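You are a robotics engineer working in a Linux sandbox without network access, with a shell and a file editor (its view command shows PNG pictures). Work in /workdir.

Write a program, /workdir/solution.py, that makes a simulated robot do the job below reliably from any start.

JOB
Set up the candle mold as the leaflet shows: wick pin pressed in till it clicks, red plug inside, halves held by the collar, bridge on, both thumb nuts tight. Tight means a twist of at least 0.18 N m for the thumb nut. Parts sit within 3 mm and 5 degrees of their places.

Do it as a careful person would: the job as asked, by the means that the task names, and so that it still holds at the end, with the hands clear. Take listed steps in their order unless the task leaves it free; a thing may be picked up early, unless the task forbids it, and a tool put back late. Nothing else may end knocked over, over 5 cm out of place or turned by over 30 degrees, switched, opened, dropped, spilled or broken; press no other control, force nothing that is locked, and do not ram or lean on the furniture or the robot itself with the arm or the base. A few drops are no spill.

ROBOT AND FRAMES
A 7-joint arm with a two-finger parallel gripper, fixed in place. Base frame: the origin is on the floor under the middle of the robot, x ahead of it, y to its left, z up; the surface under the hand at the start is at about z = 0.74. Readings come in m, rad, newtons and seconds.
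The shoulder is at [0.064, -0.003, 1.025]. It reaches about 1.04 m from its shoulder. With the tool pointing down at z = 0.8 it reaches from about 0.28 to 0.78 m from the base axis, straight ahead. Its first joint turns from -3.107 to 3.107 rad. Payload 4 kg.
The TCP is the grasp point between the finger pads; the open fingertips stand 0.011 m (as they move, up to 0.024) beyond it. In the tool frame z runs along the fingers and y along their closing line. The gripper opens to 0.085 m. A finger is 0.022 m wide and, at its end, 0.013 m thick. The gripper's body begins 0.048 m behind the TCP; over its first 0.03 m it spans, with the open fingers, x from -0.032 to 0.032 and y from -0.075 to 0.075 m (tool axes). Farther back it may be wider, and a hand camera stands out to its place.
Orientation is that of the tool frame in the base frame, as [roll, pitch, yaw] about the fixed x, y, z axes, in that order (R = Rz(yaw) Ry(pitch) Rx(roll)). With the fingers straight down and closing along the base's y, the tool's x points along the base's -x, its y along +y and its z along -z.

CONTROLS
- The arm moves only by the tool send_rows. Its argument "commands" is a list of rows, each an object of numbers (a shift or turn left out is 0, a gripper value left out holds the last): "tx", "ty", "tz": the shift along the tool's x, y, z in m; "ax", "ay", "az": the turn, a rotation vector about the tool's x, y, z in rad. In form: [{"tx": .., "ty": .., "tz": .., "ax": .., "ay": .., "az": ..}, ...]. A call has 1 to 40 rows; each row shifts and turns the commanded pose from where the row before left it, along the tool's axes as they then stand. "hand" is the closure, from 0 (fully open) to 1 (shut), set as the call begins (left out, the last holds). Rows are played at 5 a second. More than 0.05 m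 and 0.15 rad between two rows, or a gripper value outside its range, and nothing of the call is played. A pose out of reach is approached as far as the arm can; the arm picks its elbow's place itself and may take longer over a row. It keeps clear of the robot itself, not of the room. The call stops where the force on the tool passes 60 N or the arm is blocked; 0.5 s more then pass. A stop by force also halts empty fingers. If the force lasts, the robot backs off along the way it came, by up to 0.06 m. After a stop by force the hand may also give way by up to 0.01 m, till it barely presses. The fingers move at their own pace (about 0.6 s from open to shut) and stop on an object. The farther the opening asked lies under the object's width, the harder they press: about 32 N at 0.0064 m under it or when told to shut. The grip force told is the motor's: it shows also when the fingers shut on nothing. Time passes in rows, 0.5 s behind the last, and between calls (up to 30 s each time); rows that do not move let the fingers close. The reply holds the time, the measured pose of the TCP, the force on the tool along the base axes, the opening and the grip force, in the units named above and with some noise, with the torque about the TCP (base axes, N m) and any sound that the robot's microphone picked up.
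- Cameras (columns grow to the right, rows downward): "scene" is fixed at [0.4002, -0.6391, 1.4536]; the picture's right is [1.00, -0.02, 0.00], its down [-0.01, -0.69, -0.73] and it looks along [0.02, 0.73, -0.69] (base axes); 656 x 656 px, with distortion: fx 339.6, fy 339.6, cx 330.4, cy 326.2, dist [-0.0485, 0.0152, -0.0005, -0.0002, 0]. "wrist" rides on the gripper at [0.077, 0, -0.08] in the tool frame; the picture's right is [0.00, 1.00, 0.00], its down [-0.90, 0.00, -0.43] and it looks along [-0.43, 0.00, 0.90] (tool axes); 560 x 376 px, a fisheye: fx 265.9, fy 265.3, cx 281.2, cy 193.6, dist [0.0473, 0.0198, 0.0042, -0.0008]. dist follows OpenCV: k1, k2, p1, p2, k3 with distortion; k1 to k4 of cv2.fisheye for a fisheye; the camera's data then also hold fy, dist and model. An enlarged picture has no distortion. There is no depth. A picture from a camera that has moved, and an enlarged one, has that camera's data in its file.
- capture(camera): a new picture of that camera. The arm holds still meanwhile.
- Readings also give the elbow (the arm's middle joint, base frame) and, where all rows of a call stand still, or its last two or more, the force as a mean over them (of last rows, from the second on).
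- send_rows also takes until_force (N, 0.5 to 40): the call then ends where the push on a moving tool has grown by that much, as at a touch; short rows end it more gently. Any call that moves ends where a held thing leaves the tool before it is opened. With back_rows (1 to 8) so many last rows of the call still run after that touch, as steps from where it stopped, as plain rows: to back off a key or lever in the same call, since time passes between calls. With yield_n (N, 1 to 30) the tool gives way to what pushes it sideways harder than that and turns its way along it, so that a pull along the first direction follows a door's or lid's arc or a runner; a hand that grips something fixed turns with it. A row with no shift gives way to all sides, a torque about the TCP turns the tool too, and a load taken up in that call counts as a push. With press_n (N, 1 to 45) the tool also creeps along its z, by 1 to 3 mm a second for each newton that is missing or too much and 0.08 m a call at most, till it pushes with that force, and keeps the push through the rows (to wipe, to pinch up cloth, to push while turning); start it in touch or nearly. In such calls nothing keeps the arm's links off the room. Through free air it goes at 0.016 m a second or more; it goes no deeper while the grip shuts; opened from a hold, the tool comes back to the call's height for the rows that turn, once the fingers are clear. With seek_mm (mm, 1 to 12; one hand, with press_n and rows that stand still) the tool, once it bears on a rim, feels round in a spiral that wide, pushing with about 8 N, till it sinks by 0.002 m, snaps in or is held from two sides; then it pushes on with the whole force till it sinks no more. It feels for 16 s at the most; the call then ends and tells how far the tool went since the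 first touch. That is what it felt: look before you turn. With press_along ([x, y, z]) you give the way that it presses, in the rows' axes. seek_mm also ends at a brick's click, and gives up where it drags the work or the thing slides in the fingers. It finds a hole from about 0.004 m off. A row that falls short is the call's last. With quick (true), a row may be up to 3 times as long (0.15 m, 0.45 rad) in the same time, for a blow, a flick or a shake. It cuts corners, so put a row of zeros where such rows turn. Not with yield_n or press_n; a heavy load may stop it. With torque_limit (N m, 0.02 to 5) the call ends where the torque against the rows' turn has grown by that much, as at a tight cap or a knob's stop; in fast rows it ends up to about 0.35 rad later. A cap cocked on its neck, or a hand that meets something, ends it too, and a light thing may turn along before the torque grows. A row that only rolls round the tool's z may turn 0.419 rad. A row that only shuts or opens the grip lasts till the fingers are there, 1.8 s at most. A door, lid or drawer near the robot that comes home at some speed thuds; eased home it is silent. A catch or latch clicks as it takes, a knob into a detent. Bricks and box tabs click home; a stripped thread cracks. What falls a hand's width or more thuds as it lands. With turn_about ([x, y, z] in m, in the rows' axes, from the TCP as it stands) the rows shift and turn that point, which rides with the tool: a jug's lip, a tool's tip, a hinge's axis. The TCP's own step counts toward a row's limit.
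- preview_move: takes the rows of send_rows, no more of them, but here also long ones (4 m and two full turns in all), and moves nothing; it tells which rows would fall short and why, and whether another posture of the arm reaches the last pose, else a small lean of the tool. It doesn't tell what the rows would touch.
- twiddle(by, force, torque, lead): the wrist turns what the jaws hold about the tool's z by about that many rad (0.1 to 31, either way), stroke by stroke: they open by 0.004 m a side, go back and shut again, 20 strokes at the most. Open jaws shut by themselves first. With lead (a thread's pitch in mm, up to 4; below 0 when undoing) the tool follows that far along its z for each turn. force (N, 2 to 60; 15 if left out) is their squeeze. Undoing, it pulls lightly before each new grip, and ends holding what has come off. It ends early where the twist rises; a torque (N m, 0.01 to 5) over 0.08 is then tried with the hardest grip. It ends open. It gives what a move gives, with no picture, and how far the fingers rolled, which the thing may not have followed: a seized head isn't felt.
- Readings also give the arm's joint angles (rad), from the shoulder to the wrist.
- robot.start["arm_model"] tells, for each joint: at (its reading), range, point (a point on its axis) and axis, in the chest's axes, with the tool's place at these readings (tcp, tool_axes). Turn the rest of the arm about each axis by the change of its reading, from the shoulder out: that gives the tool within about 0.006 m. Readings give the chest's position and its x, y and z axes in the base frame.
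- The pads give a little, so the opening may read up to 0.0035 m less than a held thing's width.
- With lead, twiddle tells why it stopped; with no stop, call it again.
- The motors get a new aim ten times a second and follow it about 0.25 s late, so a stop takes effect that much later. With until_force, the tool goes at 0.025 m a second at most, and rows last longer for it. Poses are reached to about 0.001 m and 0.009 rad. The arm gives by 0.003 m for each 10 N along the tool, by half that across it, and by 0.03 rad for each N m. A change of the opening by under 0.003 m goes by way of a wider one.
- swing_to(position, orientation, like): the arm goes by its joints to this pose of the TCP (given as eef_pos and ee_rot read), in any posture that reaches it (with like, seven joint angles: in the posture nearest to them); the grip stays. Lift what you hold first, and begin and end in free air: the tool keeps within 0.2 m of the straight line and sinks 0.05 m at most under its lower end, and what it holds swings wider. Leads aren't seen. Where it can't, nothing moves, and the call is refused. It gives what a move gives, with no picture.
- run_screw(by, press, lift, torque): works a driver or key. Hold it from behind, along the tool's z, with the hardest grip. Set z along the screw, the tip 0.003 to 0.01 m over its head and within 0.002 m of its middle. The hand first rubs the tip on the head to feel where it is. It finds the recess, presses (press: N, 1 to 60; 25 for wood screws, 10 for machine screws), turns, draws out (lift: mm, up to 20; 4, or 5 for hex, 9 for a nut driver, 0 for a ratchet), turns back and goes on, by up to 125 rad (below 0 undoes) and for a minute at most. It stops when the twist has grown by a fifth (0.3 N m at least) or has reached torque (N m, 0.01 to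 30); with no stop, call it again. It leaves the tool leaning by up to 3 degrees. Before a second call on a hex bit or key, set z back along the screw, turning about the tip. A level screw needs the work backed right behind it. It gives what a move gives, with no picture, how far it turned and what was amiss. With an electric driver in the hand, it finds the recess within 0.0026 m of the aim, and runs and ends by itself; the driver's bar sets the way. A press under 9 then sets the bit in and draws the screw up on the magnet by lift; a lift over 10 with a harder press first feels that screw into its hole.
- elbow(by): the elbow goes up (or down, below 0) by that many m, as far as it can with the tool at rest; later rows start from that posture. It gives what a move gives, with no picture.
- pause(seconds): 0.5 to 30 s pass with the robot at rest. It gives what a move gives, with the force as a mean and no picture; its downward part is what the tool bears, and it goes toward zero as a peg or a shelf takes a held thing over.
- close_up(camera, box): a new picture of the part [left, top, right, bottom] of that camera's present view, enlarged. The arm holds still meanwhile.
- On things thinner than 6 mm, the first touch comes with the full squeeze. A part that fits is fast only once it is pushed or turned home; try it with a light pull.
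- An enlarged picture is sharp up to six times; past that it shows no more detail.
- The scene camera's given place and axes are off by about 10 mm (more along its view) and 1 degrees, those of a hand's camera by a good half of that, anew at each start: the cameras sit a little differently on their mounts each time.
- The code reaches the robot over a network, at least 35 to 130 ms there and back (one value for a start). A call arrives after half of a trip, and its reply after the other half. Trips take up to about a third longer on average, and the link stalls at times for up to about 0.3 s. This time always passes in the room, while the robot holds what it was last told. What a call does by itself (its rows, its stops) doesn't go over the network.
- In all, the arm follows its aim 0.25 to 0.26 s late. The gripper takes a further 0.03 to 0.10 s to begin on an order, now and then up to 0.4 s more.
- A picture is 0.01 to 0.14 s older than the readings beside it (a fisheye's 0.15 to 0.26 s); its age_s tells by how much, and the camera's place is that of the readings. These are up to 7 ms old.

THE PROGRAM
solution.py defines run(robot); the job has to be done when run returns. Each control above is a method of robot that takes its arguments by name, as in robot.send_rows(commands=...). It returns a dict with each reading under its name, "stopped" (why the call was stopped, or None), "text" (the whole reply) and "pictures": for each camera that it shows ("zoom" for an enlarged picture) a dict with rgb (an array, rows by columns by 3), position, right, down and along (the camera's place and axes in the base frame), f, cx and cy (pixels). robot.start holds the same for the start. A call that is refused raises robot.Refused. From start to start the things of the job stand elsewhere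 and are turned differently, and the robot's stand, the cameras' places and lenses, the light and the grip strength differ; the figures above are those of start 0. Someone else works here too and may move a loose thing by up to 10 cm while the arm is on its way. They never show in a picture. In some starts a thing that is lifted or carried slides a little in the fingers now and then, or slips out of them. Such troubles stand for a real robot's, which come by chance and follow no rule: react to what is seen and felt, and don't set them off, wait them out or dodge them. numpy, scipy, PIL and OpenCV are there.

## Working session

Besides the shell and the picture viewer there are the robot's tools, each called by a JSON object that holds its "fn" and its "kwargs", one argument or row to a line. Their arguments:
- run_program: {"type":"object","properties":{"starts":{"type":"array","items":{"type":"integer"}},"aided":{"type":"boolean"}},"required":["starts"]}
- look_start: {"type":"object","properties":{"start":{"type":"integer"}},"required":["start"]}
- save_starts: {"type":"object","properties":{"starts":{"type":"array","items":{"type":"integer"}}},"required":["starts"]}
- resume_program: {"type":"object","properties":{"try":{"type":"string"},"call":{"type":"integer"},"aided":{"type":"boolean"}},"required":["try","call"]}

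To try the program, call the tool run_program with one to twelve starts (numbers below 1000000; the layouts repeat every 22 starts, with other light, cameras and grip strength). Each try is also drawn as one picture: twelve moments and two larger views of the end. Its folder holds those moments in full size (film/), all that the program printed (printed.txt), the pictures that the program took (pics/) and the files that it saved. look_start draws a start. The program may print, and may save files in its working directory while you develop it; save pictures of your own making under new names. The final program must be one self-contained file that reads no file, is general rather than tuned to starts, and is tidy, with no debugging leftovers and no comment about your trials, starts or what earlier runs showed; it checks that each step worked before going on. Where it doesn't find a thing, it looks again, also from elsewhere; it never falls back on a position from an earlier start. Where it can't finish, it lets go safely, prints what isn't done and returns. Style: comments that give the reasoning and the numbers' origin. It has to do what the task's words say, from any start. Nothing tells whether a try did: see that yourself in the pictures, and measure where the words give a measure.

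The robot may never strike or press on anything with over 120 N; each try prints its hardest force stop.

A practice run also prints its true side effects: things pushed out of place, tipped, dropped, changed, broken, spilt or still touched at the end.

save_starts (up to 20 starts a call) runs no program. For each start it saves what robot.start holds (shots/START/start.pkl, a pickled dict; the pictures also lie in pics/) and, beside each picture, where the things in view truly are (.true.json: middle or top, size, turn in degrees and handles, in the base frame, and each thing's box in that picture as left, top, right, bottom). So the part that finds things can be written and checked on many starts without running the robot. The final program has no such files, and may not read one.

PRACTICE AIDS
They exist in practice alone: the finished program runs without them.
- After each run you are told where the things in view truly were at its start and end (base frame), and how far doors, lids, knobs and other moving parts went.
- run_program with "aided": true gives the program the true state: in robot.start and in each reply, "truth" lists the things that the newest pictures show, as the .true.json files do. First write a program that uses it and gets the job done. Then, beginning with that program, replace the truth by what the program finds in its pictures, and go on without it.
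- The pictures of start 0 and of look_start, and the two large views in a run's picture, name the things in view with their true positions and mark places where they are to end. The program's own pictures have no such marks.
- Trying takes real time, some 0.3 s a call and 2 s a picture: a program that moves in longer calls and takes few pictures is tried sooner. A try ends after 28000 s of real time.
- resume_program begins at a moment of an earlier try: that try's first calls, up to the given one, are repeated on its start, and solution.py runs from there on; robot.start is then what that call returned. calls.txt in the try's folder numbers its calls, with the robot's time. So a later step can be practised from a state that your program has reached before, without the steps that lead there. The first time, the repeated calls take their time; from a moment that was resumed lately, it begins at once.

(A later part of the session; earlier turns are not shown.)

```bash
cd /workdir; cat dev/p4_eyes.py; cat dev/build.sh; cat dev/devlog.py
```

```text
# ---------------------------------------------------------------- looking

CELL = 0.0015       # of the maps: about a pixel of a wide picture from 0.33 m
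FOUND = 0.45        # a part scores 0.55 to 0.9; beads, drawings and other parts mostly below 0.4
EVEN = 0.4          # a likeness that speaks neither for a part nor against it


def plane(middle, half):
    """A grid of points (x, y) that reaches `half` to either side of the middle."""
    return np.dstack(np.meshgrid(*[np.arange(m - h, m + h, CELL) for m, h in zip(middle, half)]))


def ramp(x, low, high):
    return np.clip((x - low) / (high - low), 0, 1)


def paint(canvas, pixels, kind, value):
    """Paints the silhouette of a part whose corners lie at these pixels."""
    pixels, first = np.rint(np.clip(pixels, -2000, 2000) * 16).astype(np.int32), 0
    for piece in kind.pieces:
        cv2.fillConvexPoly(canvas, cv2.convexHull(pixels[first:first + len(piece)]), value, shift=4)
        first += len(piece)
    return canvas


class Eyes:
    """The hand's camera, and what its pictures tell."""

    def __init__(self, arm):
        self.arm, self.mount = arm, MOUNT
        self.wood = self.blue = None        # the table's tone; how much bluer the foot's plate is
        self.lens = self.wide()

    def wide(self):
        return View(self.arm.robot.capture(camera="wrist")["pictures"]["wrist"], self.arm.tool)

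    def zoom(self, point, size):
        """An enlarged picture of about that size round a point; six times is the sharpest."""
        seen = apply(inv(self.arm.tool @ self.mount), point)
        frame = np.array(self.lens.rgb.shape[1::-1])
        half = np.clip(self.lens.focal[0] * size / norm(seen) / 2, frame[0] / 12, frame[1] / 2 - 1)
        middle = np.clip(self.lens.project(seen), half, frame - half)
        reply = self.arm.robot.close_up(
            camera="wrist", box=[int(edge) for edge in (*(middle - half), *(middle + half))])
        return View(reply["pictures"]["zoom"], self.arm.tool)

    def pixels(self, view, points):
        return view.project(apply(inv(view.tool @ self.mount), points)).astype(np.float32)

    # ---- by edges: where exactly a part is

    def measure(self, views, outline, guess, spread, reach, pivot=0.0):
        """The pose near a guess at which an outline fits, and the share of it that does.

        The spread is that of the shifts and turns along the guess's axes, about a point `pivot`
        up its z. Edges are first looked for within `reach`.
        """
        def moved(x):
            return guess @ pose(pivot * Z + x[:3], x[3:]) @ pose(-pivot * Z)

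        x, share = fit(views, outline, lambda x, view: inv(view.tool @ self.mount) @ moved(x),
                       spread, np.geomspace(reach, 0.0007, 4))
        return moved(x), share

    def calibrate(self, views, foot):
        """Finds the camera's place on the hand, and its colours, from views round the foot."""
        spread = [0.02, 0.02, 0.003, 0.1] + [0.008] * 3 + [0.012] * 3
        self.mount = MOUNT
        for outline, reaches in ((Foot.plate, (0.025, 0.012, 0.005, 0.002)),
                                 (Foot.outline, (0.002, 0.0012, 0.0008, 0.0006))):
            x, share = fit(views, outline, lambda x, view: inv(
                view.tool @ self.mount @ pose(x[4:7], x[7:])) @ foot @ pose(x[:3], x[3] * Z),
                spread, reaches)
            foot, self.mount = foot @ pose(x[:3], x[3] * Z), self.mount @ pose(x[4:7], x[7:])

        def tone(points):
            return np.log(10 + np.median(np.vstack([
                cv2.remap(view.rgb, self.pixels(view, apply(foot, points))[None], None,
                          cv2.INTER_LINEAR, borderMode=cv2.BORDER_REPLICATE)[0] for view in views]), 0))

        self.wood = tone(1.4 * Foot.marks[:, :3] - PLATE * Z)
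        self.blue = (tone(0.8 * Foot.marks[:, :3]) - self.wood) @ np.float32(BLUE)
        return foot, share

    # ---- by wide pictures: what stands where

    def chart(self, views, images, grid, z):
        """From 0 to 1, how well the images of wide pictures agree on each point of a plane at z.

        What lies above or below the plane falls elsewhere in each picture and fades.
        """
        total, count = np.zeros((2, *grid.shape[:2]), np.float32)
        points = np.dstack([grid, np.full(grid.shape[:2], z)])
        for view, image in zip(views, images):
            pixel = self.pixels(view, points)
            u, v = pixel[..., 0], pixel[..., 1]
            # The open fingers fill the picture from row 235 down, but for the gap between them.
            clear = (abs(u - 280) < 276) & (v > 3) & (v < np.where(abs(u - 280) < 60, 315, 235))
            total += clear * cv2.remap(image, pixel, None, cv2.INTER_LINEAR)
            count += clear
        return (total / (count + 0.1))**2

    def coloured(self, views, grid, z, colour):
        """The chart of a colour, as a ratio to the table's: that takes out the light and cast."""
        images = []
        for view in views:
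            tone = np.log(view.rgb + 10)
            tone -= np.median(tone[:240, 140:420], axis=(0, 1))
            tone = tone @ np.float32(colour) if any(colour) else 1.5 * norm(np.diff(tone), axis=2)
            images.append(ramp(tone, 0, 0.4))
        return self.chart(views, images, grid, z)

    def search(self, views, kind, grid, z, count):
        """Up to `count` poses at height z where a kind's marks have their colour inside alone."""
        marks = kind.marks
        layers, layer_of = np.unique(marks[:, [2, 6, 7, 8]], axis=0, return_inverse=True)
        pad = int(norm(marks[:, :2], axis=1).max() / CELL) + 6
        maps = [np.pad(self.coloured(views, grid, z + up, colour), pad) for up, *colour in layers]
        at, inward = marks[:, 0] + 1j * marks[:, 1], 1j * (marks[:, 3] + 1j * marks[:, 4])
        # Each of the four sides has to show in each colour, so their scores are multiplied.
        quarter = np.rint(np.angle(inward) * 2 / np.pi) % 4
        group_of = np.unique(np.c_[quarter, marks[:, 6:]], axis=0, return_inverse=True)[1]
        rows, columns = grid.shape[:2]
        scores = []
        for yaw in kind.turns:
            sums = np.zeros((group_of.max() + 1, rows, columns), np.float32)
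            for depth, tally in ((0.0018, np.add), (-0.005, np.subtract)):
                probes = (at + depth * inward) * np.exp(1j * yaw) / CELL
                for probe, group, layer in zip(probes, group_of.ravel(), layer_of.ravel()):
                    r, c = round(probe.imag) + pad, round(probe.real) + pad
                    tally(sums[group], maps[layer][r:r + rows, c:c + columns], out=sums[group])
            sums /= np.bincount(group_of.ravel())[:, None, None]
            scores.append(np.exp(np.log(np.maximum(sums, 0.02)).mean(0)))
        best, turn, found = np.max(scores, 0), np.argmax(scores, 0), []
        while len(found) < count and best.max() > FOUND:
            cell = np.unravel_index(best.argmax(), best.shape)
            note("search", kind.name, best.max(), grid[cell])  # dev
            found.append(pose((*grid[cell], z), kind.turns[turn[cell]] * Z))
            best[norm(grid - grid[cell], axis=2) < 0.025] = 0
        return found

    def clutter(self, views, grid, table):
        """The tops of whatever isn't coloured like the table and is wider than a spot of paint."""
        solid = (self.coloured(views, grid, table + 0.015, ANY) > 0.25).astype(np.uint8)
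        solid = cv2.morphologyEx(solid, cv2.MORPH_OPEN, np.ones((9, 9), np.uint8))
        cells = grid[::4, ::4][solid[::4, ::4] > 0]
        return np.c_[cells, np.full(len(cells), table + 0.03)]

    # ---- by colour and silhouette: a part that has fallen and lies any way up

    def likeness(self, view, kind, known, hidden):
        """From 0 to 1, how much each pixel looks like the part; `hidden` on the known things."""
        r, g, b = np.moveaxis(np.log(view.rgb + 10) - self.wood, 2, 0)
        if kind.colour == RED:
            image = ramp(r - g, 0.1, 0.6)
        elif kind.colour == YELLOW:     # where it mirrors a lamp, it washes out to nearly white
            image = np.maximum(ramp(2 * g - r - b, 0.05, 0.45),
                               0.6 * ramp(view.rgb[..., 1], 225, 245) * (2 * g > r + b))
        else:                           # grey lies between the table's brown and the plate's blue
            grey = (b - r) / self.blue
            image = np.minimum(ramp(grey, 0.05, 0.3), ramp(grey, 0.95, 0.7)) * (
                ramp(g, -0.9, -0.5) if kind.colour == WHITE else ramp(g, -0.2, -0.5))
        mask = np.zeros(image.shape, np.uint8)
        for thing in known:
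            paint(mask, self.pixels(view, apply(thing.pose, thing.kind.corners)), thing.kind, 1)
        return np.where(cv2.dilate(mask, None, iterations=2), hidden, image).astype(np.float32)

    def glow(self, views, kind, known, grid, heights):
        """Charts of a part's colour off the known things, blurred so as to peak at its middle."""
        images = [self.likeness(view, kind, known, 0) for view in views]
        if kind is Pin:     # 4 pixels wide: drop what is wider, and widen it so the views overlap
            images = [cv2.dilate(cv2.morphologyEx(image, cv2.MORPH_TOPHAT, np.ones((7, 7))), None)
                      for image in images]
        return np.array([cv2.GaussianBlur(self.chart(views, images, grid, z), (0, 0),
                                          kind.size / 6 / CELL) for z in heights])

    def locate(self, views, kind, near, known, floor):
        """The pose near a point at which the part's silhouette best covers its colour in all views.

        Also tells by how much the inside of the silhouette is more like the part than its fringe.
        """
        centre = (kind.corners.min(0) + kind.corners.max(0)) / 2
        corners = kind.corners - centre
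        # Turns are counted by how far they move the corners, so one step suits all six numbers.
        lever = np.maximum(np.sqrt((corners**2).mean(0).sum() - (corners**2).mean(0)), 0.005)
        images = [self.likeness(view, kind, known, EVEN - 0.05) for view in views]
        cameras = [inv(view.tool @ self.mount) for view in views]
        sizes = [apply(camera, near)[2] / view.focal[0] for view, camera in zip(views, cameras)]
        area = ConvexHull(corners).area / 4         # the mean silhouette of a convex body

        def moved(x, T):
            return T @ pose(x[:3], x[3:] / lever)

        def laid(T, up):
            """T, turned the shortest way till its direction `up` points upward, and let down."""
            T = placed(upending(T[:3, :3] @ up) @ T, T[:3, 3])
            points = apply(T, corners)
            return pose((floor(points) - points[:, 2]).max() * Z) @ T

        def silhouettes(points, shapes, shrink):
            return [paint(np.zeros(shape, np.float32),
                          (view.project(apply(camera, points)) + 0.5) / shrink - 0.5, kind, 1)
                    for view, camera, shape in zip(views, cameras, shapes)]

        def loss(x, T, maps, shrink, step):
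            # It can't sink into the table or the plate, and it more likely rests on them than not.
            points = apply(moved(x, T), corners)
            gap = (points[:, 2] - floor(points)).min()
            cover = sum(map(np.vdot, silhouettes(points, [m.shape for m in maps], shrink), maps))
            return 30 * max(-gap - 0.0005, 0) + 4 * step * ramp(gap, 0.0005, 0.005) - cover

        # From 120 orientations in coarse pictures to the best few in ever finer ones; poses that
        # look much alike are tried against each other. Blur would drown a thin part in its
        # background, so that counts for less in the coarse pictures.
        turns = Rotation.create_group("I").as_rotvec()
        poses = [pose(near, turn) @ pose(turn=0.35 * side * X) for turn in turns for side in (0, 1)]
        eighths = [k * np.pi / 4 * axis for k in range(1, 8) for axis in (X, Y)] + [np.pi * Z]
        for shrink, step, trials, keep, twins in (
                (9, 0.016, 30, 16, []), (7, 0.012, 120, 8, []), (5, 0.005, 150, 4, eighths),
                (3, 0.003, 200, 3, []), (2, 0.001, 200, 1, [np.pi * X]), (1, 0.0006, 200, 1, [])):
            maps = []
            for image, size in zip(images, sizes):
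                gain = np.maximum(image - EVEN, (image - EVEN) * min(0.003 / step, 1))
                gain = cv2.resize(gain, None, None, 1 / shrink, 1 / shrink, cv2.INTER_AREA)
                gain = cv2.GaussianBlur(gain, (0, 0), max(0.3, step / 4 / size / shrink))
                maps.append(gain * np.float32((size * shrink)**2 / area / len(views) / (1 - EVEN)))
            options = dict(maxfev=trials, xatol=step / 20, fatol=1e-3,
                           initial_simplex=step * np.eye(7, 6, -1))
            fits = [(minimize(loss, np.zeros(6), (T, maps, shrink, step), "Nelder-Mead",
                              options=options), T) for T in poses]
            fits.sort(key=lambda each: each[0].fun)
            poses = [moved(result.x, T) for result, T in fits[:keep]]
            poses += [poses[0] @ pose(turn=turn) for turn in twins]
            if twins:
                poses += [laid(poses[0], up) for up in (X, Y, Z, -X, -Y, -Z)]
        self.margin = round(float(-fits[0][0].fun), 2)  # dev
        points, contrast = apply(poses[0], corners), []
        for inside, image, size in zip(silhouettes(points, [m.shape for m in maps], 1), images, sizes):
            fringe = cv2.dilate(inside, None, iterations=int(0.005 / size)) - inside
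            contrast.append(np.vdot(inside / (inside.sum() + 1) - fringe / (fringe.sum() + 1), image))
        if kind is Pin:
            ends = [poses[0], poses[0] @ pose(turn=np.pi * X)]
            self.margin = [self.taper(views, images, T) for T in ends]  # dev
            poses = sorted(ends, key=lambda T: -self.taper(views, images, T))
        return poses[0] @ pose(-centre), np.mean(contrast)

    def taper(self, views, images, middle):
        """Over how long a stretch the pin thins out at the end that its middle's z points to."""
        across = np.cross(Z, middle[:3, 2])
        probes = np.array([apply(middle, (Pin.height / 2 + z) * Z)
                           + np.linspace(-0.006, 0.006, 49)[:, None] * across / norm(across)
                           for z in np.linspace(-0.011, 0.004, 31)])
        tapers = []
        for view, image in zip(views, images):
            widths = (cv2.remap(image, self.pixels(view, probes), None, cv2.INTER_LINEAR) > EVEN).sum(1)
            widths = np.minimum(widths / (widths[:6].mean() + 1), 1)
            tapers.append(((widths > 0.1) & (widths < 0.75)).sum())
        return np.median(tapers)
#!/bin/bash
cd /workdir/dev
if [ "$1" = final ]; then cat p1_base.py p2_fit.py p3_parts.py p4_eyes.py p5_job.py | grep -v '# dev$' > ../solution.py
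else cat p1_base.py p2_fit.py p3_parts.py p4_eyes.py p5_job.py devlog.py scen.py > ../solution.py; fi
python3 -c "exec(open('../solution.py').read())" && wc -l ../solution.py


# ---- dev only
import pickle as _pk, time as _tm, traceback as _tb
np.set_printoptions(precision=2, suppress=True, linewidth=200)
_P=None; _INJ=[]
class _Proxy:
    def __init__(s, robot):
        s._r=robot; s.start=robot.start; s.Refused=robot.Refused; s.log=[]; s.t=0; s.f=open('notes.txt','w'); s.truth=[]; s._add('start',{},robot.start)
    def _add(s,name,kw,r):
        r=dict(r); r['pictures']={k:{**v,'rgb':cv2.imencode('.jpg',v['rgb'],[cv2.IMWRITE_JPEG_QUALITY,97,cv2.IMWRITE_JPEG_SAMPLING_FACTOR,cv2.IMWRITE_JPEG_SAMPLING_FACTOR_444])[1]} for k,v in (r.get('pictures') or {}).items()}
        s.t=r.get('t',s.t); s.log.append((name,kw,r))
        if r['pictures']: s.truth=r.get('truth') or []
    def __getattr__(s,name):
        f=getattr(s._r,name)
        def call(**kw):
            if name=='send_rows' and _INJ and _job.held and len(kw['commands'][0])>1:
                for inj in _INJ:
                    if inj[0]==_job.held.kind.name:
                        if inj[1] in [q.name for q in _tb.extract_stack()]: inj[2]-=1
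                        if inj[2]<0:
                            _INJ.remove(inj); k=max(1,int(len(kw['commands'])*inj[3])); k2={**kw,'commands':kw['commands'][:k]}
                            r=f(**k2); s._add(name,k2,r)
                            if r['stopped'] and 'left the tool' in r['stopped']: return r
                            s.f.write('    ## drop %s at %s\n'%(inj,np.round(r['eef_pos'],3)))
                            for k2 in (dict(commands=[{'tx':0.}]*2,hand=closure(r['gripper_width']+.012)),dict(commands=[{'tx':0.}]*4,hand=1.0)):
                                r=f(**k2); s._add(name,k2,r)
                            return {**r,'stopped':'the held thing left the tool'} if r['gripper_width']<.002 else r
                        break
            r=f(**kw); s._add(name,kw,r)
            L=[l[:170] for l in r['text'].split('\n') if 'out of reach' in l or 'heard' in l or 'rolled' in l]
            if r.get('stopped') and 'changed by as much' not in r['stopped']: L.append('STOP '+r['stopped'][:170])
            if L: s.f.write('    !! [%d t=%.0f] %s\n'%(len(s.log)-1,s.t,L)); s.f.flush()
            return r
        return call
_notes=[]
def note(*a):
    a=list(a); extra=''; n=len(_P.log)-1
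    if len(a)>3 and isinstance(a[-3],View):
        v,T,o=a[-3:]; a=a[:-3]; seen=inv(v.tool@_job.eyes.mount)@T
        im=np.clip(v.rgb,0,255).astype(np.uint8)[...,::-1].copy()
        for p in v.project(apply(seen,o(inv(seen)[:3,3])[:,:3])):
            if abs(p).max()<2000: cv2.circle(im,tuple(np.rint(p*16).astype(int)),20,(0,255,0),-1,cv2.LINE_AA,4)
        cv2.imwrite('n%03d_%s.jpg'%(n,a[0]),im)
        _notes.append((n,a,T,v.tool,_job.eyes.mount))
        nm={'red plug':'mold plug','collar':'mold collar','bridge':'wick bridge'}.get(a[1],a[1]) if isinstance(a[1],str) else {'foot':'mold foot','tip':'wick pin'}[a[0]]
        c={'mold plug':.009*Z,'mold half':.04*Z+.0115*X,'mold collar':.009*Z,'wick bridge':.006*Z,'thumb nut':.008*Z,'wick pin':(.0575-.006*(a[0]=='tip'))*Z,'mold foot':.0435*Z}[nm]
        e=[(apply(T,c)-t['centre'],t.get('tilt')) for t in _P.truth if t['name']==nm]
        if e: e=min(e,key=lambda q:norm(q[0])); extra=' | err %s tilt %.1f/%s'%((e[0]*1e3).round(1),np.degrees(np.arccos(min(T[2,2],1))),e[1])
    _P.f.write('[%d t=%.0f] '%(n,_P.t)+' '.join('%.3f'%x if isinstance(x,(float,np.floating)) else str(x).replace('\n','') for x in a)+extra+'\n'); _P.f.flush()
_run=run; _init=Job.__init__
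def _keep(s,robot):
    global _job; _job=s; _init(s,robot)
Job.__init__=_keep
def run(robot):
    global _P; _P=_Proxy(robot)
    _scenario(np.random.default_rng(int(robot.start['pictures']['wrist']['rgb'].astype(np.int64).sum()) if robot.start.get('pictures') else 0))
    try: _run(_P)
    except Exception: _P.f.write(_tb.format_exc()); raise
    finally: _P.f.close(); _pk.dump(_P.log,open('log.pkl','wb')); _pk.dump(_notes,open('notes.pkl','wb'))
```

```bash
cd /workdir; sed -n 1,400p dev/p5_job.py
```

```text
# ---------------------------------------------------------------- handling

class Setback(Exception):
    """Something didn't work; the step is tried again after a new look round."""


# A way to take a thing: its pose, turned to suit; the tool's pose in that frame; and what is to
# point up when it is laid down again, or None if it can go to its seat as it is held.
Plan = namedtuple("Plan", "merit thing pose grip grasp up")


def ring(radius, count):
    return list(arc(radius, 0, ANY, count=count)[:, :3])


def apart(points, others):
    """How far each point lies from the nearest of the others, seen from above."""
    return cKDTree(others[:, :2]).query(points[:, :2])[0]


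class Bench:
    """What stands where, and the moves that all steps share."""

    HEADROOM = 0.135        # over the table: the pin's tip, the tallest thing, is at 0.121

    def __init__(self, robot):
        self.robot, self.arm = robot, Arm(robot)
        self.eyes = Eyes(self.arm)
        self.table, self.foot = 0.74, None
        self.done = {}                  # the steps that are done, by name
        self.loose, self.clutter = [], np.zeros((0, 3))
        self.first_look = self.last_look = None     # wide pictures, and the things known in them
        self.unsure = {}                # kind that may lie any way up: where it last was
        self.misses = Counter()         # of each kind that wasn't as the wide pictures had it
        self.tried = []                 # the grasps that were tried since a part last came away
        self.held = self.hold = self.plan = None    # a thing, its pose in the hand, how it was taken
        self.opening, self.least = OPEN, 0.0        # to let go of it; below which it is gone

    # ---- moving

    def go(self, *way, **options):
        """Like the arm's go, but a part that is lost on the way is a setback."""
        stopped = self.arm.go(*way, **options)
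        if self.held and (self.arm.width < self.least or "left the tool" in stopped):
            kind, self.held = self.held.kind, None
            self.unsure[kind] = self.arm.tool[:3, 3]
            raise Setback(f"the {kind.name} slipped out of the fingers")
        return stopped

    def move(self, *way, **options):
        if stopped := self.go(*way, **options):
            raise Setback(stopped)

    def aloft(self, tool):
        """A pose raised till the fingers and their load pass over everything."""
        lowest = tool[2, 3] - 0.028
        if self.held:
            lowest = min(lowest, apply(tool @ self.hold, self.held.kind.corners)[:, 2].min())
        return pose(max(0, self.table + self.HEADROOM - lowest) * Z) @ tool

    def rise(self, by=None):
        """Straight up, as far as the reach allows that; if not told how far, then aloft."""
        tool = self.arm.tool
        by = (self.aloft(tool) - tool)[2, 3] if by is None else by
        if by > 0.001:
            heights = np.linspace(0, by, int(by / 0.025) + 2)[1:]
            self.move(*[drawn_in(pose(z * Z) @ tool) for z in heights])

    def travel(self, goal, **options):
        """Up, and across to above the goal; upright in between, if the wrist can't turn tilted."""
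        def way_to(end):
            return [drawn_in(self.aloft(tool)) for tool in self.arm.sweep(self.aloft(end))]

        self.rise()
        if not all(map(reachable, way_to(goal)[:-1])):
            for stop in (self.arm.tool, goal):
                if stop[2, 2] > -0.9:
                    self.move(*way_to(levelled(stop)))
        way = way_to(goal)
        self.move(*way, still=2, **options)
        if norm((self.arm.tool - way[-1])[:3]) > 0.1:
            raise Setback("the arm didn't get there")

    def sink(self, goal):
        """Down to a pose where nothing should be in the way; a touch before it is a setback."""
        by = (self.arm.tool - goal)[2, 3]
        heights = np.linspace(by, 0, int(abs(by) / 0.02) + 2)[1:]
        stopped = self.go(*[drawn_in(pose(z * Z) @ goal) for z in heights], step=0.005, until_force=4)
        if stopped and (self.arm.tool - goal)[2, 3] > 0.003:
            raise Setback("something is in the way")

    def settle(self, goal, point=0 * Z):
        """A small move that ends with a point of the hand within 0.5 mm: the joints stick a bit."""
        self.move(goal, still=1)
        for _ in range(3):
            miss = apply(goal, point) - apply(self.arm.tool, point)
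            if norm(miss[:2]) < 0.00055:
                break
            self.move(pose(0.8 * miss) @ self.arm.tool, still=1)

    def lower(self, by, force=4):
        """Down at 10 mm a second, till it pushes with that force."""
        self.go(pose(-by * Z) @ self.arm.tool, step=0.002, until_force=force)

    def unfold(self):
        """Gets the elbow up and the shoulder facing forward, as posture() takes them to be."""
        home = self.overhead(0.25, 0.5, 0.42)
        self.travel(home, hand=0.0)
        joints = self.arm.reply["joint angles"]
        if abs(wrap(joints[0] - 0.25)) > 0.5 or abs(wrap(joints[2])) > 0.5:
            self.arm.read(self.robot.swing_to(
                position=home[:3, 3].tolist(), like=[0.25, 0.1, 0, 1.5, 0, 1.2, 0],
                orientation=Rotation.from_matrix(home[:3, :3]).as_euler("xyz").tolist()))

    # ---- places to look from

    def overhead(self, az, radius, height):
        """The hand's pose that has the camera there, looking almost straight down."""
        tool = hand(az, 0.35)
        camera = np.array([SHOULDER[0] + radius * np.cos(az), radius * np.sin(az), self.table + height])
        return placed(tool, camera - (tool @ MOUNT)[:3, 3])

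    def vantage(self, tool, point):
        """The hand aloft, turned like `tool`, where it sees a point past the fingers and their load."""
        tool = self.aloft(placed(tool, point))
        camera = tool @ MOUNT
        ray = camera[:3, :3] @ (0, -0.3, 1)
        return pose(point - camera[:3, 3] - ray * (point - camera[:3, 3])[2] / ray[2]) @ tool

    def over_foot(self, y, z, closing=0.0):
        """The upright hand over the foot, closing in that direction, its last joint mid-range."""
        return min((self.foot @ pose((0, y, z)) @ hand(closing + side * np.pi / 2) for side in (-1, 1)),
                   key=lambda tool: abs(posture(tool)[2]))

    def two_views(self, point, size):
        """Pictures from 6 cm to either side of here, for the depth that one doesn't give."""
        here, views = self.arm.tool, []
        for side in (-0.06, 0.06):
            self.move(drawn_in(here @ pose(side * Y)), still=2)
            views.append(self.eyes.zoom(point, size))
        return views

    def views_round(self, point, size):
        views = []
        for yaw, tilt in ((-2.2, -0.35), (-1.2, 0), (0, 0.4), (1.2, 0), (2.2, -0.35)):
            tool = looking_at(point, 0.23, azimuth(point) + yaw, tilt)
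            if reachable(drawn_in(self.aloft(tool))):
                self.travel(tool, hand=0.0)
                views.append(self.eyes.zoom(point, size))
        return views

    # ---- finding

    def find_foot(self):
        """Searches ahead, then to either side."""
        for az, radius in ((0.25, 0.5), (0.25, 0.62), (-0.4, 0.55), (0.9, 0.55)):
            self.travel(self.overhead(az, radius, 0.42))
            for foot in self.eyes.search([self.eyes.wide()], Foot, plane((0.6, 0.1), (0.35, 0.65)),
                                         self.table + PLATE, 1):
                return foot
        raise Setback("the foot isn't to be seen")

    def calibrate(self):
        foot = self.find_foot()
        foot, share = self.eyes.calibrate(self.views_round(foot[:3, 3] + 0.025 * Z, Foot.size), foot)
        note("calib", share, foot[:3, 3], self.eyes.mount)  # dev
        if share < 0.6:
            raise Setback("the views of the foot don't agree")
        self.foot, self.table = foot, foot[2, 3] - PLATE

    def check_foot(self, tool):
        """The foot stands loose, so it is measured anew before each step, with the hand so turned."""
        for _ in range(2):
            self.travel(self.vantage(tool, self.foot[:3, 3]))
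            view = self.eyes.zoom(self.foot[:3, 3], Foot.size)
            (foot, share), (farther, better) = (
                self.eyes.measure([view], Foot.plate, self.foot, [reach, reach, 0, 0, 0, 10 * reach],
                                  reach) for reach in (0.002, 0.015))
            foot, share = (farther, better) if better > share + 0.1 else (foot, share)
            note("foot", share, (foot - self.foot)[:3, 3] * 1e3, better, view, foot, Foot.plate)  # dev
            if share > 0.3:
                self.foot = foot
                return
            found = self.find_foot()
            self.foot = found @ pose(turn=np.pi * Z * (found[:3, 0] @ self.foot[:3, 0] < 0))
        raise Setback("the foot can't be measured")

    def floor(self, points):
        """The height of the table, or of the foot's plate, under each point."""
        return self.table + PLATE * (abs(apply(inv(self.foot), points)[:, :2]) < (0.05, 0.075)).all(1)

    def built(self):
        return [Thing(Foot, self.foot)] + [Thing(step.kind, self.foot @ step.seat)
                                           for step in self.done.values() if step.kind]

    def tops(self, things):
        return np.vstack([self.clutter, *[thing.cloud() for thing in things]])

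    def sweep_up(self, things):
        """Known things are no clutter; 14 mm is the blur of the chart round them."""
        known = np.vstack([thing.cloud() for thing in things])
        self.clutter = self.clutter[(apart(self.clutter, known) > 0.014)
                                    & (self.floor(self.clutter) == self.table)]

    def grid(self):
        """The table round the foot, as far as the arm reaches."""
        return plane((0.65, self.foot[1, 3]), (0.31, 0.52))

    def survey(self, wanted):
        """Six wide pictures, from other places after each miss, give the parts that stand upright."""
        views, az, grid = [], azimuth(self.foot[:3, 3]), self.grid()
        attempt = sum(self.misses[kind] for kind in wanted) % 3
        fan = 0.33 + 0.12 * attempt
        for radius, turns in ((0.71, (fan, 0, -fan)), (0.48 - 0.03 * attempt, (-fan, 0, fan))):
            for turn in turns:
                self.travel(self.overhead(az + turn, radius, 0.33), hand=0.0)
                views.append(self.eyes.wide())
        self.loose = []
        for kind, count in wanted.items():
            # The pin stands in a hole, in its block or in the foot, 6 mm off the table.
            found = self.eyes.search(views, kind, grid, self.table + 0.006 * (kind is Pin), count + 2)
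            found = [at for at in found if kind is Pin or self.floor(at[None, :3, 3]) == self.table]
            self.loose += [Thing(kind, at) for at in found[:count]]
        self.last_look = views
        self.first_look = self.first_look or (views, self.built() + self.loose)
        holes = [thing.pose[:3, 3] for thing in self.first_look[1] if thing.kind is Pin]
        if Pin in self.unsure:
            self.loose = [thing for thing in self.loose if thing.kind is not Pin or apart(
                thing.pose[None, :3, 3], np.array(holes + [self.foot[:3, 3]])) < 0.01]
        self.clutter = self.eyes.clutter(views, grid, self.table)
        self.sweep_up(self.built() + self.loose)
        self.clutter = np.vstack([self.clutter, *[ring(0.024, 16) + hole + 0.012 * Z for hole in holes]])

    def traces(self, kind, known):
        """Where a kind's colour shows that didn't at first. Few parts fall more than 0.1 m away."""
        grid, heights = self.grid(), self.table + np.array([0.01, 0.035, 0.07, 0.1])
        now, first = (self.eyes.glow(views, kind, things, grid, heights)
                      for views, things in ((self.last_look, known), self.first_look))
        places = [self.foot[:3, 3], self.unsure.get(kind, self.foot[:3, 3])]
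        places += [thing.middle() for thing in self.first_look[1] if thing.kind is kind]
        away = np.min([norm(grid - place[:2], axis=2) for place in places], 0)
        new = (now - 1.5 * first).max(0) / (1 + (away / 0.1)**2)
        for _ in range(5):
            cell = np.unravel_index(new.argmax(), new.shape)
            note("traces", kind.name, new[cell], grid[cell])  # dev
            yield np.r_[grid[cell], heights[now[:, cell[0], cell[1]].argmax()]]
            new[norm(grid - grid[cell], axis=2) < 0.5 * kind.size] = 0

    def inspect(self, kind, near, known):
        """Looks from all round for a part that may lie any way up; None if there is none."""
        for _ in range(2):
            views = self.views_round(near, kind.size + 0.05)
            if len(views) < 3:
                return None
            found, contrast = self.eyes.locate(views, kind, near, known, self.floor)
            if kind.flips and found[2, 2] < 0:
                found = found @ pose(kind.height * Z, np.pi * X)
            thing = Thing(kind, found, inspected=True)
            note("views", kind.name, near)  # dev
            note("located", kind.name, contrast, self.eyes.margin, found[2, :3], views[len(views) // 2], found, lambda eye: kind.corners)  # dev
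            if contrast < 0.4:      # the parts give 0.6 to 0.95
                return None
            near, before = thing.middle(), near
            if norm(near - before) < 0.035:     # else the pictures may have cut it off
                break
        if thing.upright():
            thing.pose = pose(found[:3, 3], np.arctan2(found[1, 0], found[0, 0]) * Z)
        self.loose = [other for other in self.loose
                      if other.kind is not kind or norm((other.middle() - near)[:2]) > 0.02] + [thing]
        self.sweep_up([thing])
        return thing

    def leaning_halves(self, known):
        """Those that stand or lean on the foot: their walls mirror it, and only their edges show."""
        rim, halves = Half.height * Z, []
        for guess in self.eyes.search(self.last_look, Half, plane(self.foot[:2, 3], (0.08, 0.08)),
                                      self.table + PLATE, 2):
            if all(norm((thing.pose - guess)[:2]) > 0.5 or norm((thing.pose - guess)[:2, 3]) > 0.01
                   for thing in known if thing.kind is Half):
                views = self.views_round(apply(guess, 0.75 * rim), Half.size)
                found, share = max((self.eyes.measure(
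                    views, Half.outline, guess @ pose(rim, lean * Y) @ pose(-rim),
                    [0.005] * 3 + [0.2] * 3, 0.008, Half.height) for lean in (-0.3, 0, 0.3)),
                    key=lambda each: each[1])
                note("leaning", Half.name, share, views[len(views) // 2], found, Half.outline)  # dev
                if share > 0.35:
                    halves.append(Thing(Half, found, inspected=True))
        self.loose += halves
        return halves

    def find(self, kind, count):
        """The things of a kind to choose from, of which so many are still to be put on.

        A tall part that stands is the right way up; a flat one that has fallen needs a closer look.
        """
        def of_kind():
            return [thing for thing in self.loose if thing.kind is kind]

        trust = (kind.height > 0.05 or kind not in self.unsure) and self.misses[kind] % 3 < 2
        sure = [thing for thing in of_kind() if trust or thing.inspected]
        others = self.built() + [thing for thing in self.loose if thing.kind is not kind]
        if len(sure) < count and kind is Half:
            sure += self.leaning_halves(others + sure)
        if len(sure) < count:
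            for near in self.traces(kind, others + sure):
                if thing := self.inspect(kind, near, others + sure):
                    sure.append(thing)
                if len(sure) == count:
                    self.loose = [thing for thing in self.loose if thing.kind is not kind] + sure
                    break
        if not of_kind():
            self.misses[kind] += 1
            raise Setback(f"no {kind.name} is to be seen")
        # One that has fallen onto the foot is in the other's way.
        on_foot = [thing for thing in sure if apart(thing.cloud(), self.foot[None, :3, 3]).min() < 0.045]
        return on_foot or sure or of_kind()

    def sight(self, thing, reach, views=None):
        """Measures a standing thing closely. It may have been moved since it was last seen."""
        kind, lean = thing.kind, 0.04 if views else 0
        views = views or [self.eyes.zoom(apply(thing.pose, 0.7 * kind.height * Z), kind.size + 2 * reach)]
        along = 0.0003 if kind is Pin and not lean else reach
        found, share = self.eyes.measure(
            views, kind.outline, thing.pose, [along, reach, 0, lean, lean, 0.1 * (len(kind.turns) > 1)],
            reach, kind.height / 2)
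        note("sight", kind.name, share, (found - thing.pose)[:3, 3] * 1e3, views[-1], found, kind.outline)  # dev
        if share < 0.35:
            self.misses[kind] += 1
            raise Setback(f"the {kind.name} isn't where it was")
        thing.pose = found

    # ---- taking and leaving

    def merit(self, tool, width, tops):
        """Room for the hand counts most, up to 8 mm; then a short turn of the wrist."""
        corners = apply(tool, hand_corners(width))
        if not (reachable(tool) and reachable(pose(0.025 * Z) @ tool)):
            return -1
        room = min(clearance(tool, width, tops), 0.008)
        under = (self.floor(corners) - corners[:, 2]).max() - 0.001
        room = min(room, -under) if under > 0 else room
        turn = abs(posture(tool)[2] - self.arm.reply["joint angles"][6])
        return room - 0.02 * (room < 0) - 0.0005 * turn

    def plans(self, thing, own, grips, tilts):
        """Each way to take a thing. Laying it down costs as much as 7 mm of room, and so does each
        quarter turn that it needs after that."""
        kind, tops = thing.kind, self.tops(self.built() + self.loose)
        tops = tops[norm(tops - thing.middle(), axis=1) < 0.25]
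        for turn, grip, tilt in product(kind.alike, grips, tilts):
            part = thing.pose @ pose(turn=turn * Z)
            roll = abs(part[2, :3] @ grip.across)
            if roll > 0.72:
                continue
            grasp = inv(part) @ gripping(part, grip, tilt)
            if any(grip is each for each in own) and (
                    -0.75 < tilt_of(grasp, Z) < -0.4 if kind is Pin else thing.upright() and tilt == 0):
                due, up = -1, Z
            else:
                due, up = min(rests(kind, grasp, part[2, :3]), key=lambda rest: rest[0],
                              default=(3, part[2, :3]))
            tool = part @ off_the_table(kind, grasp, grip.width, (part[2, :3], up))
            merit = (self.merit(tool, opening(grip), tops) + grip.bonus
                     - 0.007 * (due + 1) - 0.002 * abs(tilt) - 0.01 * roll
                     - 0.005 * sum(norm((tool - other) * [1, 1, 1, 20]) < 0.4 for other in self.tried))
            yield Plan(merit, thing, part, grip, inv(part) @ tool, up if due >= 0 else None)

    def pick(self, kind, count):
        """Takes a part in one of its own grips. One that has fallen over, is hemmed in or stands too
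        far off is first turned and laid down where the hand gets at it."""
        things, own = self.find(kind, count), count == 1 and kind.last_grips or kind.grips
        for _ in range(6):
            plans = [plan for thing in things for plan in self.plans(thing, own, own, kind.tilts)]
            if not any(plan.up is None and plan.merit > 0 for plan in plans):
                plans += [plan for thing in things for plan in self.plans(
                    thing, own, kind.grips + kind.catches, np.arange(-3, 6) / 5)]
            plan = max(plans, key=lambda plan: plan.merit)
            thing = plan.thing
            self.take(plan)
            if plan.up is None:
                return
            stood = thing.upright()
            self.set_down(plan.up)
            things = [thing]
            if not (stood or kind is Half and thing.upright()):
                known = self.built() + [other for other in self.loose if other is not thing]
                things = [self.inspect(kind, thing.middle(), known)]
                if not things[0]:
                    raise Setback(f"the {kind.name} has rolled away")
        raise Setback(f"the {kind.name} can't be stood up")

    def take(self, plan):
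        thing = plan.thing
        kind, thing.pose = thing.kind, plan.pose
        note("take", kind.name, plan.merit, thing.pose[:3, 3], "tilt", tilt_of(thing.pose @ plan.grasp, Z), plan.grip, plan.up)  # dev
        if plan.merit < -0.5:
            raise Setback(f"the {kind.name} is out of reach")
        self.opening, standing = opening(plan.grip), thing.upright()
```

```bash
cd /workdir; sed -n 400,750p dev/p5_job.py
```

```text
        self.opening, standing = opening(plan.grip), thing.upright()

        def over(gap):
            """The grasp, raised till the fingertips are so far over the part."""
            tool = thing.pose @ plan.grasp
            return pose((thing.cloud()[:, 2].max() + gap + 0.024 - tool[2, 3]) * Z) @ tool

        self.travel(over(0.05), hand=closure(self.opening))
        if standing:
            self.sight(thing, 0.008, kind is Pin and self.two_views(thing.middle(), Pin.size))
            self.travel(over(0.05))
            self.sink(over(0.012))
            self.move(still=1)
            self.sight(thing, 0.004)
        else:
            self.sink(over(0.012))
        self.settle(over(0.012))
        self.tried.append(thing.pose @ plan.grasp)
        self.sink(thing.pose @ plan.grasp)
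        self.settle(thing.pose @ plan.grasp, 0.015 * Z)
        if kind is Pin and not standing:        # it is so thin that the tips have to feel the table
            self.lower(0.002, force=2)
        self.arm.grip(0)
        note("shut", kind.name, self.arm.width)  # dev
        own = standing and plan.up is None
        self.least = max(0.002, own * (plan.grip.width - 0.005))
        if not self.least < self.arm.width < plan.grip.width + (0.003 if own else 0.008):
            self.misses[kind] += 1
            raise Setback(f"the fingers missed the {kind.name}")
        self.held, self.hold, self.plan = thing, inv(self.arm.tool) @ thing.pose, plan
        self.tried = []
        if own and kind is not Pin:     # the fingers have centred and squared it, while it stands
            self.check_hold([0.001, 0.002, 0, 0, 0, 0.03], 0.003)

    def check_hold(self, spread=None, reach=0.005):
        """Measures how the part sits in the fingers: it may slide and tip between the pads."""
        kind, part = self.held.kind, self.arm.tool @ self.hold
        view = self.eyes.zoom(apply(part, 0.5 * kind.height * Z), kind.size)
        spread = np.multiply(spread or kind.play, [1, 1, 1, 1, 1, len(kind.turns) > 1])
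        (found, share), (farther, better) = (
            self.eyes.measure([view], kind.held, part, times * spread, times * reach,
                              kind.grips[0].at[2]) for times in (1, 3))
        found, share = (farther, better) if better > share + 0.15 else (found, share)
        note("hold", kind.name, share, better, (inv(part) @ found)[:3, 3] * 1e3, np.degrees(rotvec(inv(part) @ found)), view, found, kind.held)  # dev
        if share > 0.3:
            self.hold = inv(self.arm.tool) @ found

    def carrying(self, part):
        return part @ inv(self.hold)

    def free_spot(self, up):
        """A pose on the table near by for the held part, where the hand can take it up again."""
        kind, here = self.held.kind, self.arm.tool[:3, 3]
        tops = self.tops(self.built() + [thing for thing in self.loose if thing is not self.held])
        lying = Thing(kind, upending(up))
        lying = pose(-np.r_[lying.middle()[:2], lying.cloud()[:, 2].min()]) @ lying.pose
        spots = np.array([(x, self.foot[1, 3] + y, self.table) for x in np.arange(0.44, 0.72, 0.03)
                          for y in np.arange(-0.33, 0.34, 0.03)])
        # Up to 0.67 m from the shoulder the hand comes straight down, with reach to spare.
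        spots = spots[norm((spots - SHOULDER)[:, :2], axis=1) < 0.67]
        worth = np.minimum(apart(spots, tops), 0.1) - 0.05 * norm(spots - here, axis=1)
        options = []
        for k, yaw in product(np.argsort(-worth)[:20], ROUND[::3]):
            part = pose(spots[k], yaw * Z) @ lying
            tools = [pose(0.012 * Z) @ self.carrying(part)]
            if abs(up[2]) < 0.7 and kind is not Bridge:     # next, the hand leans over its top end
                tool = placed(hand(np.arctan2(-part[1, 2], -part[0, 2]), FORWARD),
                              apply(part, np.array(kind.grips[0].at)) + 0.012 * Z)
                tools += [tool @ pose(-back * Z) for back in (0.015, 0.035)]
            near = tops[norm(tops - spots[k], axis=1) < 0.25]
            options.append((min(self.merit(tool, self.opening, near) for tool in tools)
                            + 0.1 * worth[k], part))
        note("spot", max(o[0] for o in options), max(options, key=lambda option: option[0])[1][:3, 3])  # dev
        return max(options, key=lambda option: option[0])[1]

    def set_down(self, up):
        """Lays the held part on a free spot, with its direction `up` pointing upward."""
        thing, spot = self.held, self.free_spot(up)
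        self.travel(self.carrying(spot))
        # A part that has swung in the fingers touches down sooner or later than it should.
        self.lower((self.arm.tool - self.carrying(spot))[2, 3] + 0.025, force=3)
        thing.pose, self.held = spot, None
        self.arm.grip(self.opening)
        if thing.kind is Bridge and abs(up[2]) < 0.7:
            # On its side, no grip can turn it flat; one finger tips it over by its upper edge.
            self.rise(0.012)
            self.move(self.arm.tool @ pose((0, 0.022, -0.005)), step=0.003)
        self.rise()


# ---------------------------------------------------------------- the steps of the leaflet

# Where a part meets a rim it is tried again beside the aim; most fits allow about 1 mm.
BESIDE = [0 * Z, 0 * Z, *ring(0.001, 6), *ring(0.002, 8)]


class Job(Bench):
    def present(self, seat, lowest=0.0):
        """Carries the part to above its seat on the foot. Gives the seat, turned to suit the hand."""
        tops = self.tops([Thing(Foot, self.foot), *[t for t in self.loose if t is not self.held]])
        seat = max((seat @ pose(turn=turn * Z) for turn in self.held.kind.alike),
                   key=lambda seat: self.merit(self.carrying(pose(lowest * Z) @ self.foot @ seat),
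                                               self.opening, tops))
        self.check_foot(self.carrying(self.foot @ seat))
        self.travel(self.carrying(self.foot @ seat))
        self.check_hold()
        return seat

    def bring(self, seat, offset):
        """Holds the part so far off its seat, along the foot's axes."""
        goal = self.carrying(self.foot @ pose(offset) @ seat)
        if (self.arm.tool - goal)[2, 3] > 0.004:
            self.sink(goal)
        self.settle(goal, self.hold[:3, 3])

    def height(self, seat):
        return ((self.arm.tool @ self.hold) - self.foot @ seat)[2, 3]

    def feel_in(self, seat, start, end):
        """Lowers the part from `start` to `end` above its seat, trying beside wherever it catches."""
        for shift in BESIDE:
            self.bring(seat, shift + start * Z)
            self.lower(self.height(seat) - end + 0.002)
            note("feel", self.held.kind.name, shift * 1e3, (inv(self.foot @ seat) @ self.arm.tool @ self.hold)[:3, 3] * 1e3, self.arm.reply["ft_force"])  # dev
            if self.height(seat) < end + 0.0015:
                return
            start = self.height(seat) + 0.004
            self.rise(0.004)
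            self.check_hold()
        raise Setback(f"the {self.held.kind.name} doesn't go on")

    def let_go(self):
        self.loose = [thing for thing in self.loose if thing is not self.held]
        self.held = None
        self.arm.grip(self.opening)
        self.rise()

    def height_over(self, kind, seat):
        """How high two views show a part over its seat; infinite if it isn't there and upright."""
        part = self.foot @ seat
        top = apply(part, kind.height * Z)
        self.travel(self.vantage(self.over_foot(0, 0), top), hand=0.0)
        views, fits = self.two_views(top, kind.size), []
        for lift in (0, 0.003, 0.006):      # a nut stays 6 mm up till it is turned
            fits.append(self.eyes.measure(views, kind.seated, pose(lift * Z) @ part, [
                0.001, 0.001, 0.002, 0.02, 0.02, 0.03 * (len(kind.turns) > 1)], 0.003, kind.height))
        found, share = max(fits, key=lambda each: each[1])
        off = inv(part) @ found
        note("sits", kind.name, share, apply(off, kind.height * Z) * 1e3 - kind.height * 1e3 * Z, np.degrees(rotvec(off)), views[-1], found, kind.seated)  # dev
        shift = apply(off, kind.height * Z) - kind.height * Z
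        there = share > 0.3 and norm(shift[:2]) < 0.003 and norm(rotvec(off)) < np.radians(5)
        return abs(shift[2]) if there else np.inf

    def sits(self, step):
        """The views tell heights to 1.5 mm; a part that is caught on a rim stays 5 mm up or more."""
        return self.height_over(step.kind, step.seat) < 0.0035 + 0.006 * (step.kind is Nut)

    def press_pin(self, seat):
        self.opening = 0.016
        seat = self.present(seat)
        self.bring(seat, 0.009 * seat[:3, 1] + (PIN_DEPTH + 0.025) * Z)
        self.lower(0.045, force=2)
        self.arm.clicked = False
        for shift in BESIDE:
            # Its end rests on the plate beside the hole; at a known height a picture tells where.
            tool = self.arm.tool
            self.hold = inv(tool) @ pose((PIN_DEPTH - self.height(seat)) * Z) @ tool @ self.hold
            self.check_hold()
            self.rise(0.004)
            self.bring(seat, shift + (PIN_DEPTH + 0.004) * Z)
            self.lower(0.01, force=2)
            note("pin", shift * 1e3, (inv(self.foot) @ self.arm.tool @ self.hold)[:3, 3] * 1e3, self.arm.reply["ft_force"])  # dev
            if self.height(seat) < PIN_DEPTH - 0.002:
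                # It clicks at 10 to 20 N, 2 mm short of the bottom; the arm gives 0.3 mm a newton.
                for force in (20, 32):
                    self.lower(self.height(seat) + 0.0003 * force, force)
                    note("pressed", force, self.height(seat) * 1e3, self.arm.reply["ft_force"], self.arm.clicked)  # dev
                    if self.arm.clicked:
                        return
                break
        raise Setback("the pin doesn't click into its hole")

    def pin_tip(self):
        """Where the tip is, in the foot's frame: the pin has play in its hole."""
        base = self.foot @ pose(-0.005 * Z)
        self.travel(self.over_foot(0, 0) @ pose(0.02 * X), hand=0.0)
        views = self.two_views(apply(base, 0.085 * Z), 0.08)
        found, share = self.eyes.measure(views, Pin.upper_end, base, [0, 0, 0, 0.04, 0.04, 0], 0.006)
        tip = apply(inv(self.foot) @ found, (Pin.height - 0.006) * Z)
        note("tip", share, tip * 1e3, views[-1], found, Pin.upper_end)  # dev
        if share < 0.3:
            raise Setback("the pin doesn't stand in the foot")
        return tip * [1, 1, 0]

    def right_pin(self):
        """Pinches the pin's tip to the middle if it leans more than the next part's hole allows."""
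        for _ in range(3):
            self.tip = self.pin_tip()
            if norm(self.tip) < 0.0013:
                break
            pinch = self.over_foot(0, 0.094 + fingertip(0.005), np.arctan2(self.tip[1], self.tip[0]))
            self.opening = 0.02
            self.travel(pinch, hand=closure(self.opening))
            self.sink(pinch)
            self.settle(pinch, 0.02 * Z)
            self.arm.grip(0)
            self.let_go()

    def slip_plug(self, seat):
        self.opening = 0.045
        seat = self.present(seat, 0.03)
        # Over the tip first, then down the middle till the palm nears the tip; from there it slides.
        self.feel_in(pose(self.tip) @ seat, 0.108, 0.088)
        self.feel_in(seat, 0.086, 0.031)

    def stand_half(self, seat):
        self.opening = 0.054
        seat, outward = self.present(seat), seat[:3, 0]
        # It comes down nearer to the post, clear of the other half, and closes in above the plug.
        self.bring(seat, 0.011 * outward + 0.105 * Z)
        self.bring(seat, 0.011 * outward + 0.027 * Z)
        self.feel_in(pose(0.0004 * outward) @ seat, 0.027, 0)

    def slide_collar(self, seat):
        self.opening = 0.068
        self.feel_in(self.present(seat), Half.height - seat[2, 3] + 0.004, 0)

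    def lay_bridge(self, seat):
        self.opening = 0.032
        self.feel_in(self.present(seat), STUDS - SHOULDERS + 0.005, 0)

    def start_nut(self, seat):
        """It drops onto the stud as far as the start of its thread, six turns above the bridge."""
        self.feel_in(self.present(seat, 0.006), 0.014, 0.006)

    def tighten(self, seat):
        """Runs a nut down its M6 thread of 1 mm pitch till the twist is well over 0.18 N m."""
        grip = Nut.grips[0]
        self.opening = opening(grip)
        self.check_foot(self.over_foot(0, 0))
        tool = self.over_foot(seat[1, 3], seat[2, 3] + grip.at[2] - 0.008 + fingertip(grip.width))
        self.travel(tool, hand=closure(self.opening))
        self.sink(tool)
        # Six turns take four calls. The pads slip at about 0.28 N m, those of a weak grip sooner.
        for torque in [0.25] * 6 + [0.21] * 3:
            # Stroke by stroke the hand creeps up the nut, so it is set back before each call.
            self.settle(placed(levelled(self.arm.tool), tool[:3, 3]), 0.015 * Z)
            stopped = self.arm.read(self.robot.twiddle(by=11, torque=torque, lead=1.0))
            note("twist", (inv(self.foot) @ self.arm.tool)[:3, 3] * 1e3, stopped)  # dev
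            if stopped:
                break
        self.let_go()
        if "torque" not in stopped:
            raise Setback("the nut doesn't come tight")
        if self.height_over(Nut, seat) > 0.003:
            raise Setback("the nut is stuck above the bridge")

    def wanted(self):
        return Counter(step.kind for step in STEPS if step.kind and step.name not in self.done)

    def do(self, step):
        if step.kind in (Plug, Bridge):
            self.right_pin()
        if step.kind and not self.held:
            self.pick(step.kind, self.wanted()[step.kind])
        step.work(self, step.seat)
        if self.held:
            self.let_go()
            if step.kind is not Pin and not self.sits(step):
                self.unsure[step.kind] = self.foot[:3, 3]
                raise Setback(f"the {step.kind.name} isn't in its place")
        self.done[step.name] = step

    def free_hand(self):
        """Lays down what is held; else opens, as the fingers may have shut on a part in place."""
        if not self.held:
            self.let_go()
        elif self.plan.up is not None:
            self.set_down(self.plan.up)
        elif self.held.kind is Pin:         # it can't stand; turned a quarter forward, it lies
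            self.set_down(np.cross(Z, self.plan.grasp[:3, 1]))
        else:
            self.set_down(Z)

    def take_stock(self, step):
        """Sees how things stand, at first and after a setback in this step."""
        if step.kind is Pin and self.arm.clicked:
            self.let_go()
            self.done[step.name] = step
        elif step.kind is Pin and self.held and self.plan.up is None:
            return
        self.free_hand()
        if self.foot is None:
            self.unfold()
            self.calibrate()
        elif step.kind:
            # A part may have fallen into its place, or have knocked a half out of its own.
            self.check_foot(self.over_foot(0, 0))
            for other in STEPS[1:]:
                if other is step or other.kind is Half and step.kind in (Half, Collar):
                    self.done.pop(other.name, None)
                    if self.sits(other):
                        self.done[other.name] = other
        if step.kind:
            self.survey(self.wanted())


# The seats are poses in the foot's frame: the halves' round sides face the posts, the collar rests
# on their flanges, the bridge on the posts' shoulders.
Step = namedtuple("Step", "name work kind seat")
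ON_STUD = [pose((0, side * POST, SHOULDERS + Bridge.height)) for side in (1, -1)]
STEPS = [Step("press the pin in", Job.press_pin, Pin, pose(-PIN_DEPTH * Z)),
         Step("put the plug on", Job.slip_plug, Plug, pose()),
         Step("stand the first half", Job.stand_half, Half, pose(turn=np.pi / 2 * Z)),
         Step("stand the second half", Job.stand_half, Half, pose(turn=-np.pi / 2 * Z)),
         Step("slide the collar on", Job.slide_collar, Collar, pose(0.048 * Z)),
         Step("lay the bridge on", Job.lay_bridge, Bridge, pose(SHOULDERS * Z, np.pi / 2 * Z)),
         Step("start the first nut", Job.start_nut, Nut, ON_STUD[0]),
         Step("tighten the first nut", Job.tighten, None, ON_STUD[0]),
         Step("start the second nut", Job.start_nut, Nut, ON_STUD[1]),
         Step("tighten the second nut", Job.tighten, None, ON_STUD[1]),
         Step("try the first nut again", Job.tighten, None, ON_STUD[0])]


def run(robot):
    job, setbacks, sure = Job(robot), Counter(), False
    while due := [step for step in STEPS if step.name not in job.done]:
        step = due[0]
        if setbacks[step.name] > 12:
            break
        try:
            if sure:
                note("step", step.name)  # dev
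                job.do(step)
            else:
                job.take_stock(step)
                sure = True
        except (Setback, robot.Refused) as setback:
            print(f"{step.name}: {setback}")
            note("setback", step.name, str(setback))  # dev
            setbacks[step.name] += 1
            sure = False
    try:
        job.free_hand()
        job.travel(job.overhead(azimuth(job.arm.tool[:3, 3]), 0.48, 0.4), hand=0.0)
    except (Setback, robot.Refused) as setback:
        print(f"clear the hand: {setback}")
    print("Not done: " + "; ".join(step.name for step in due) if due else "The mold is set up.")
```

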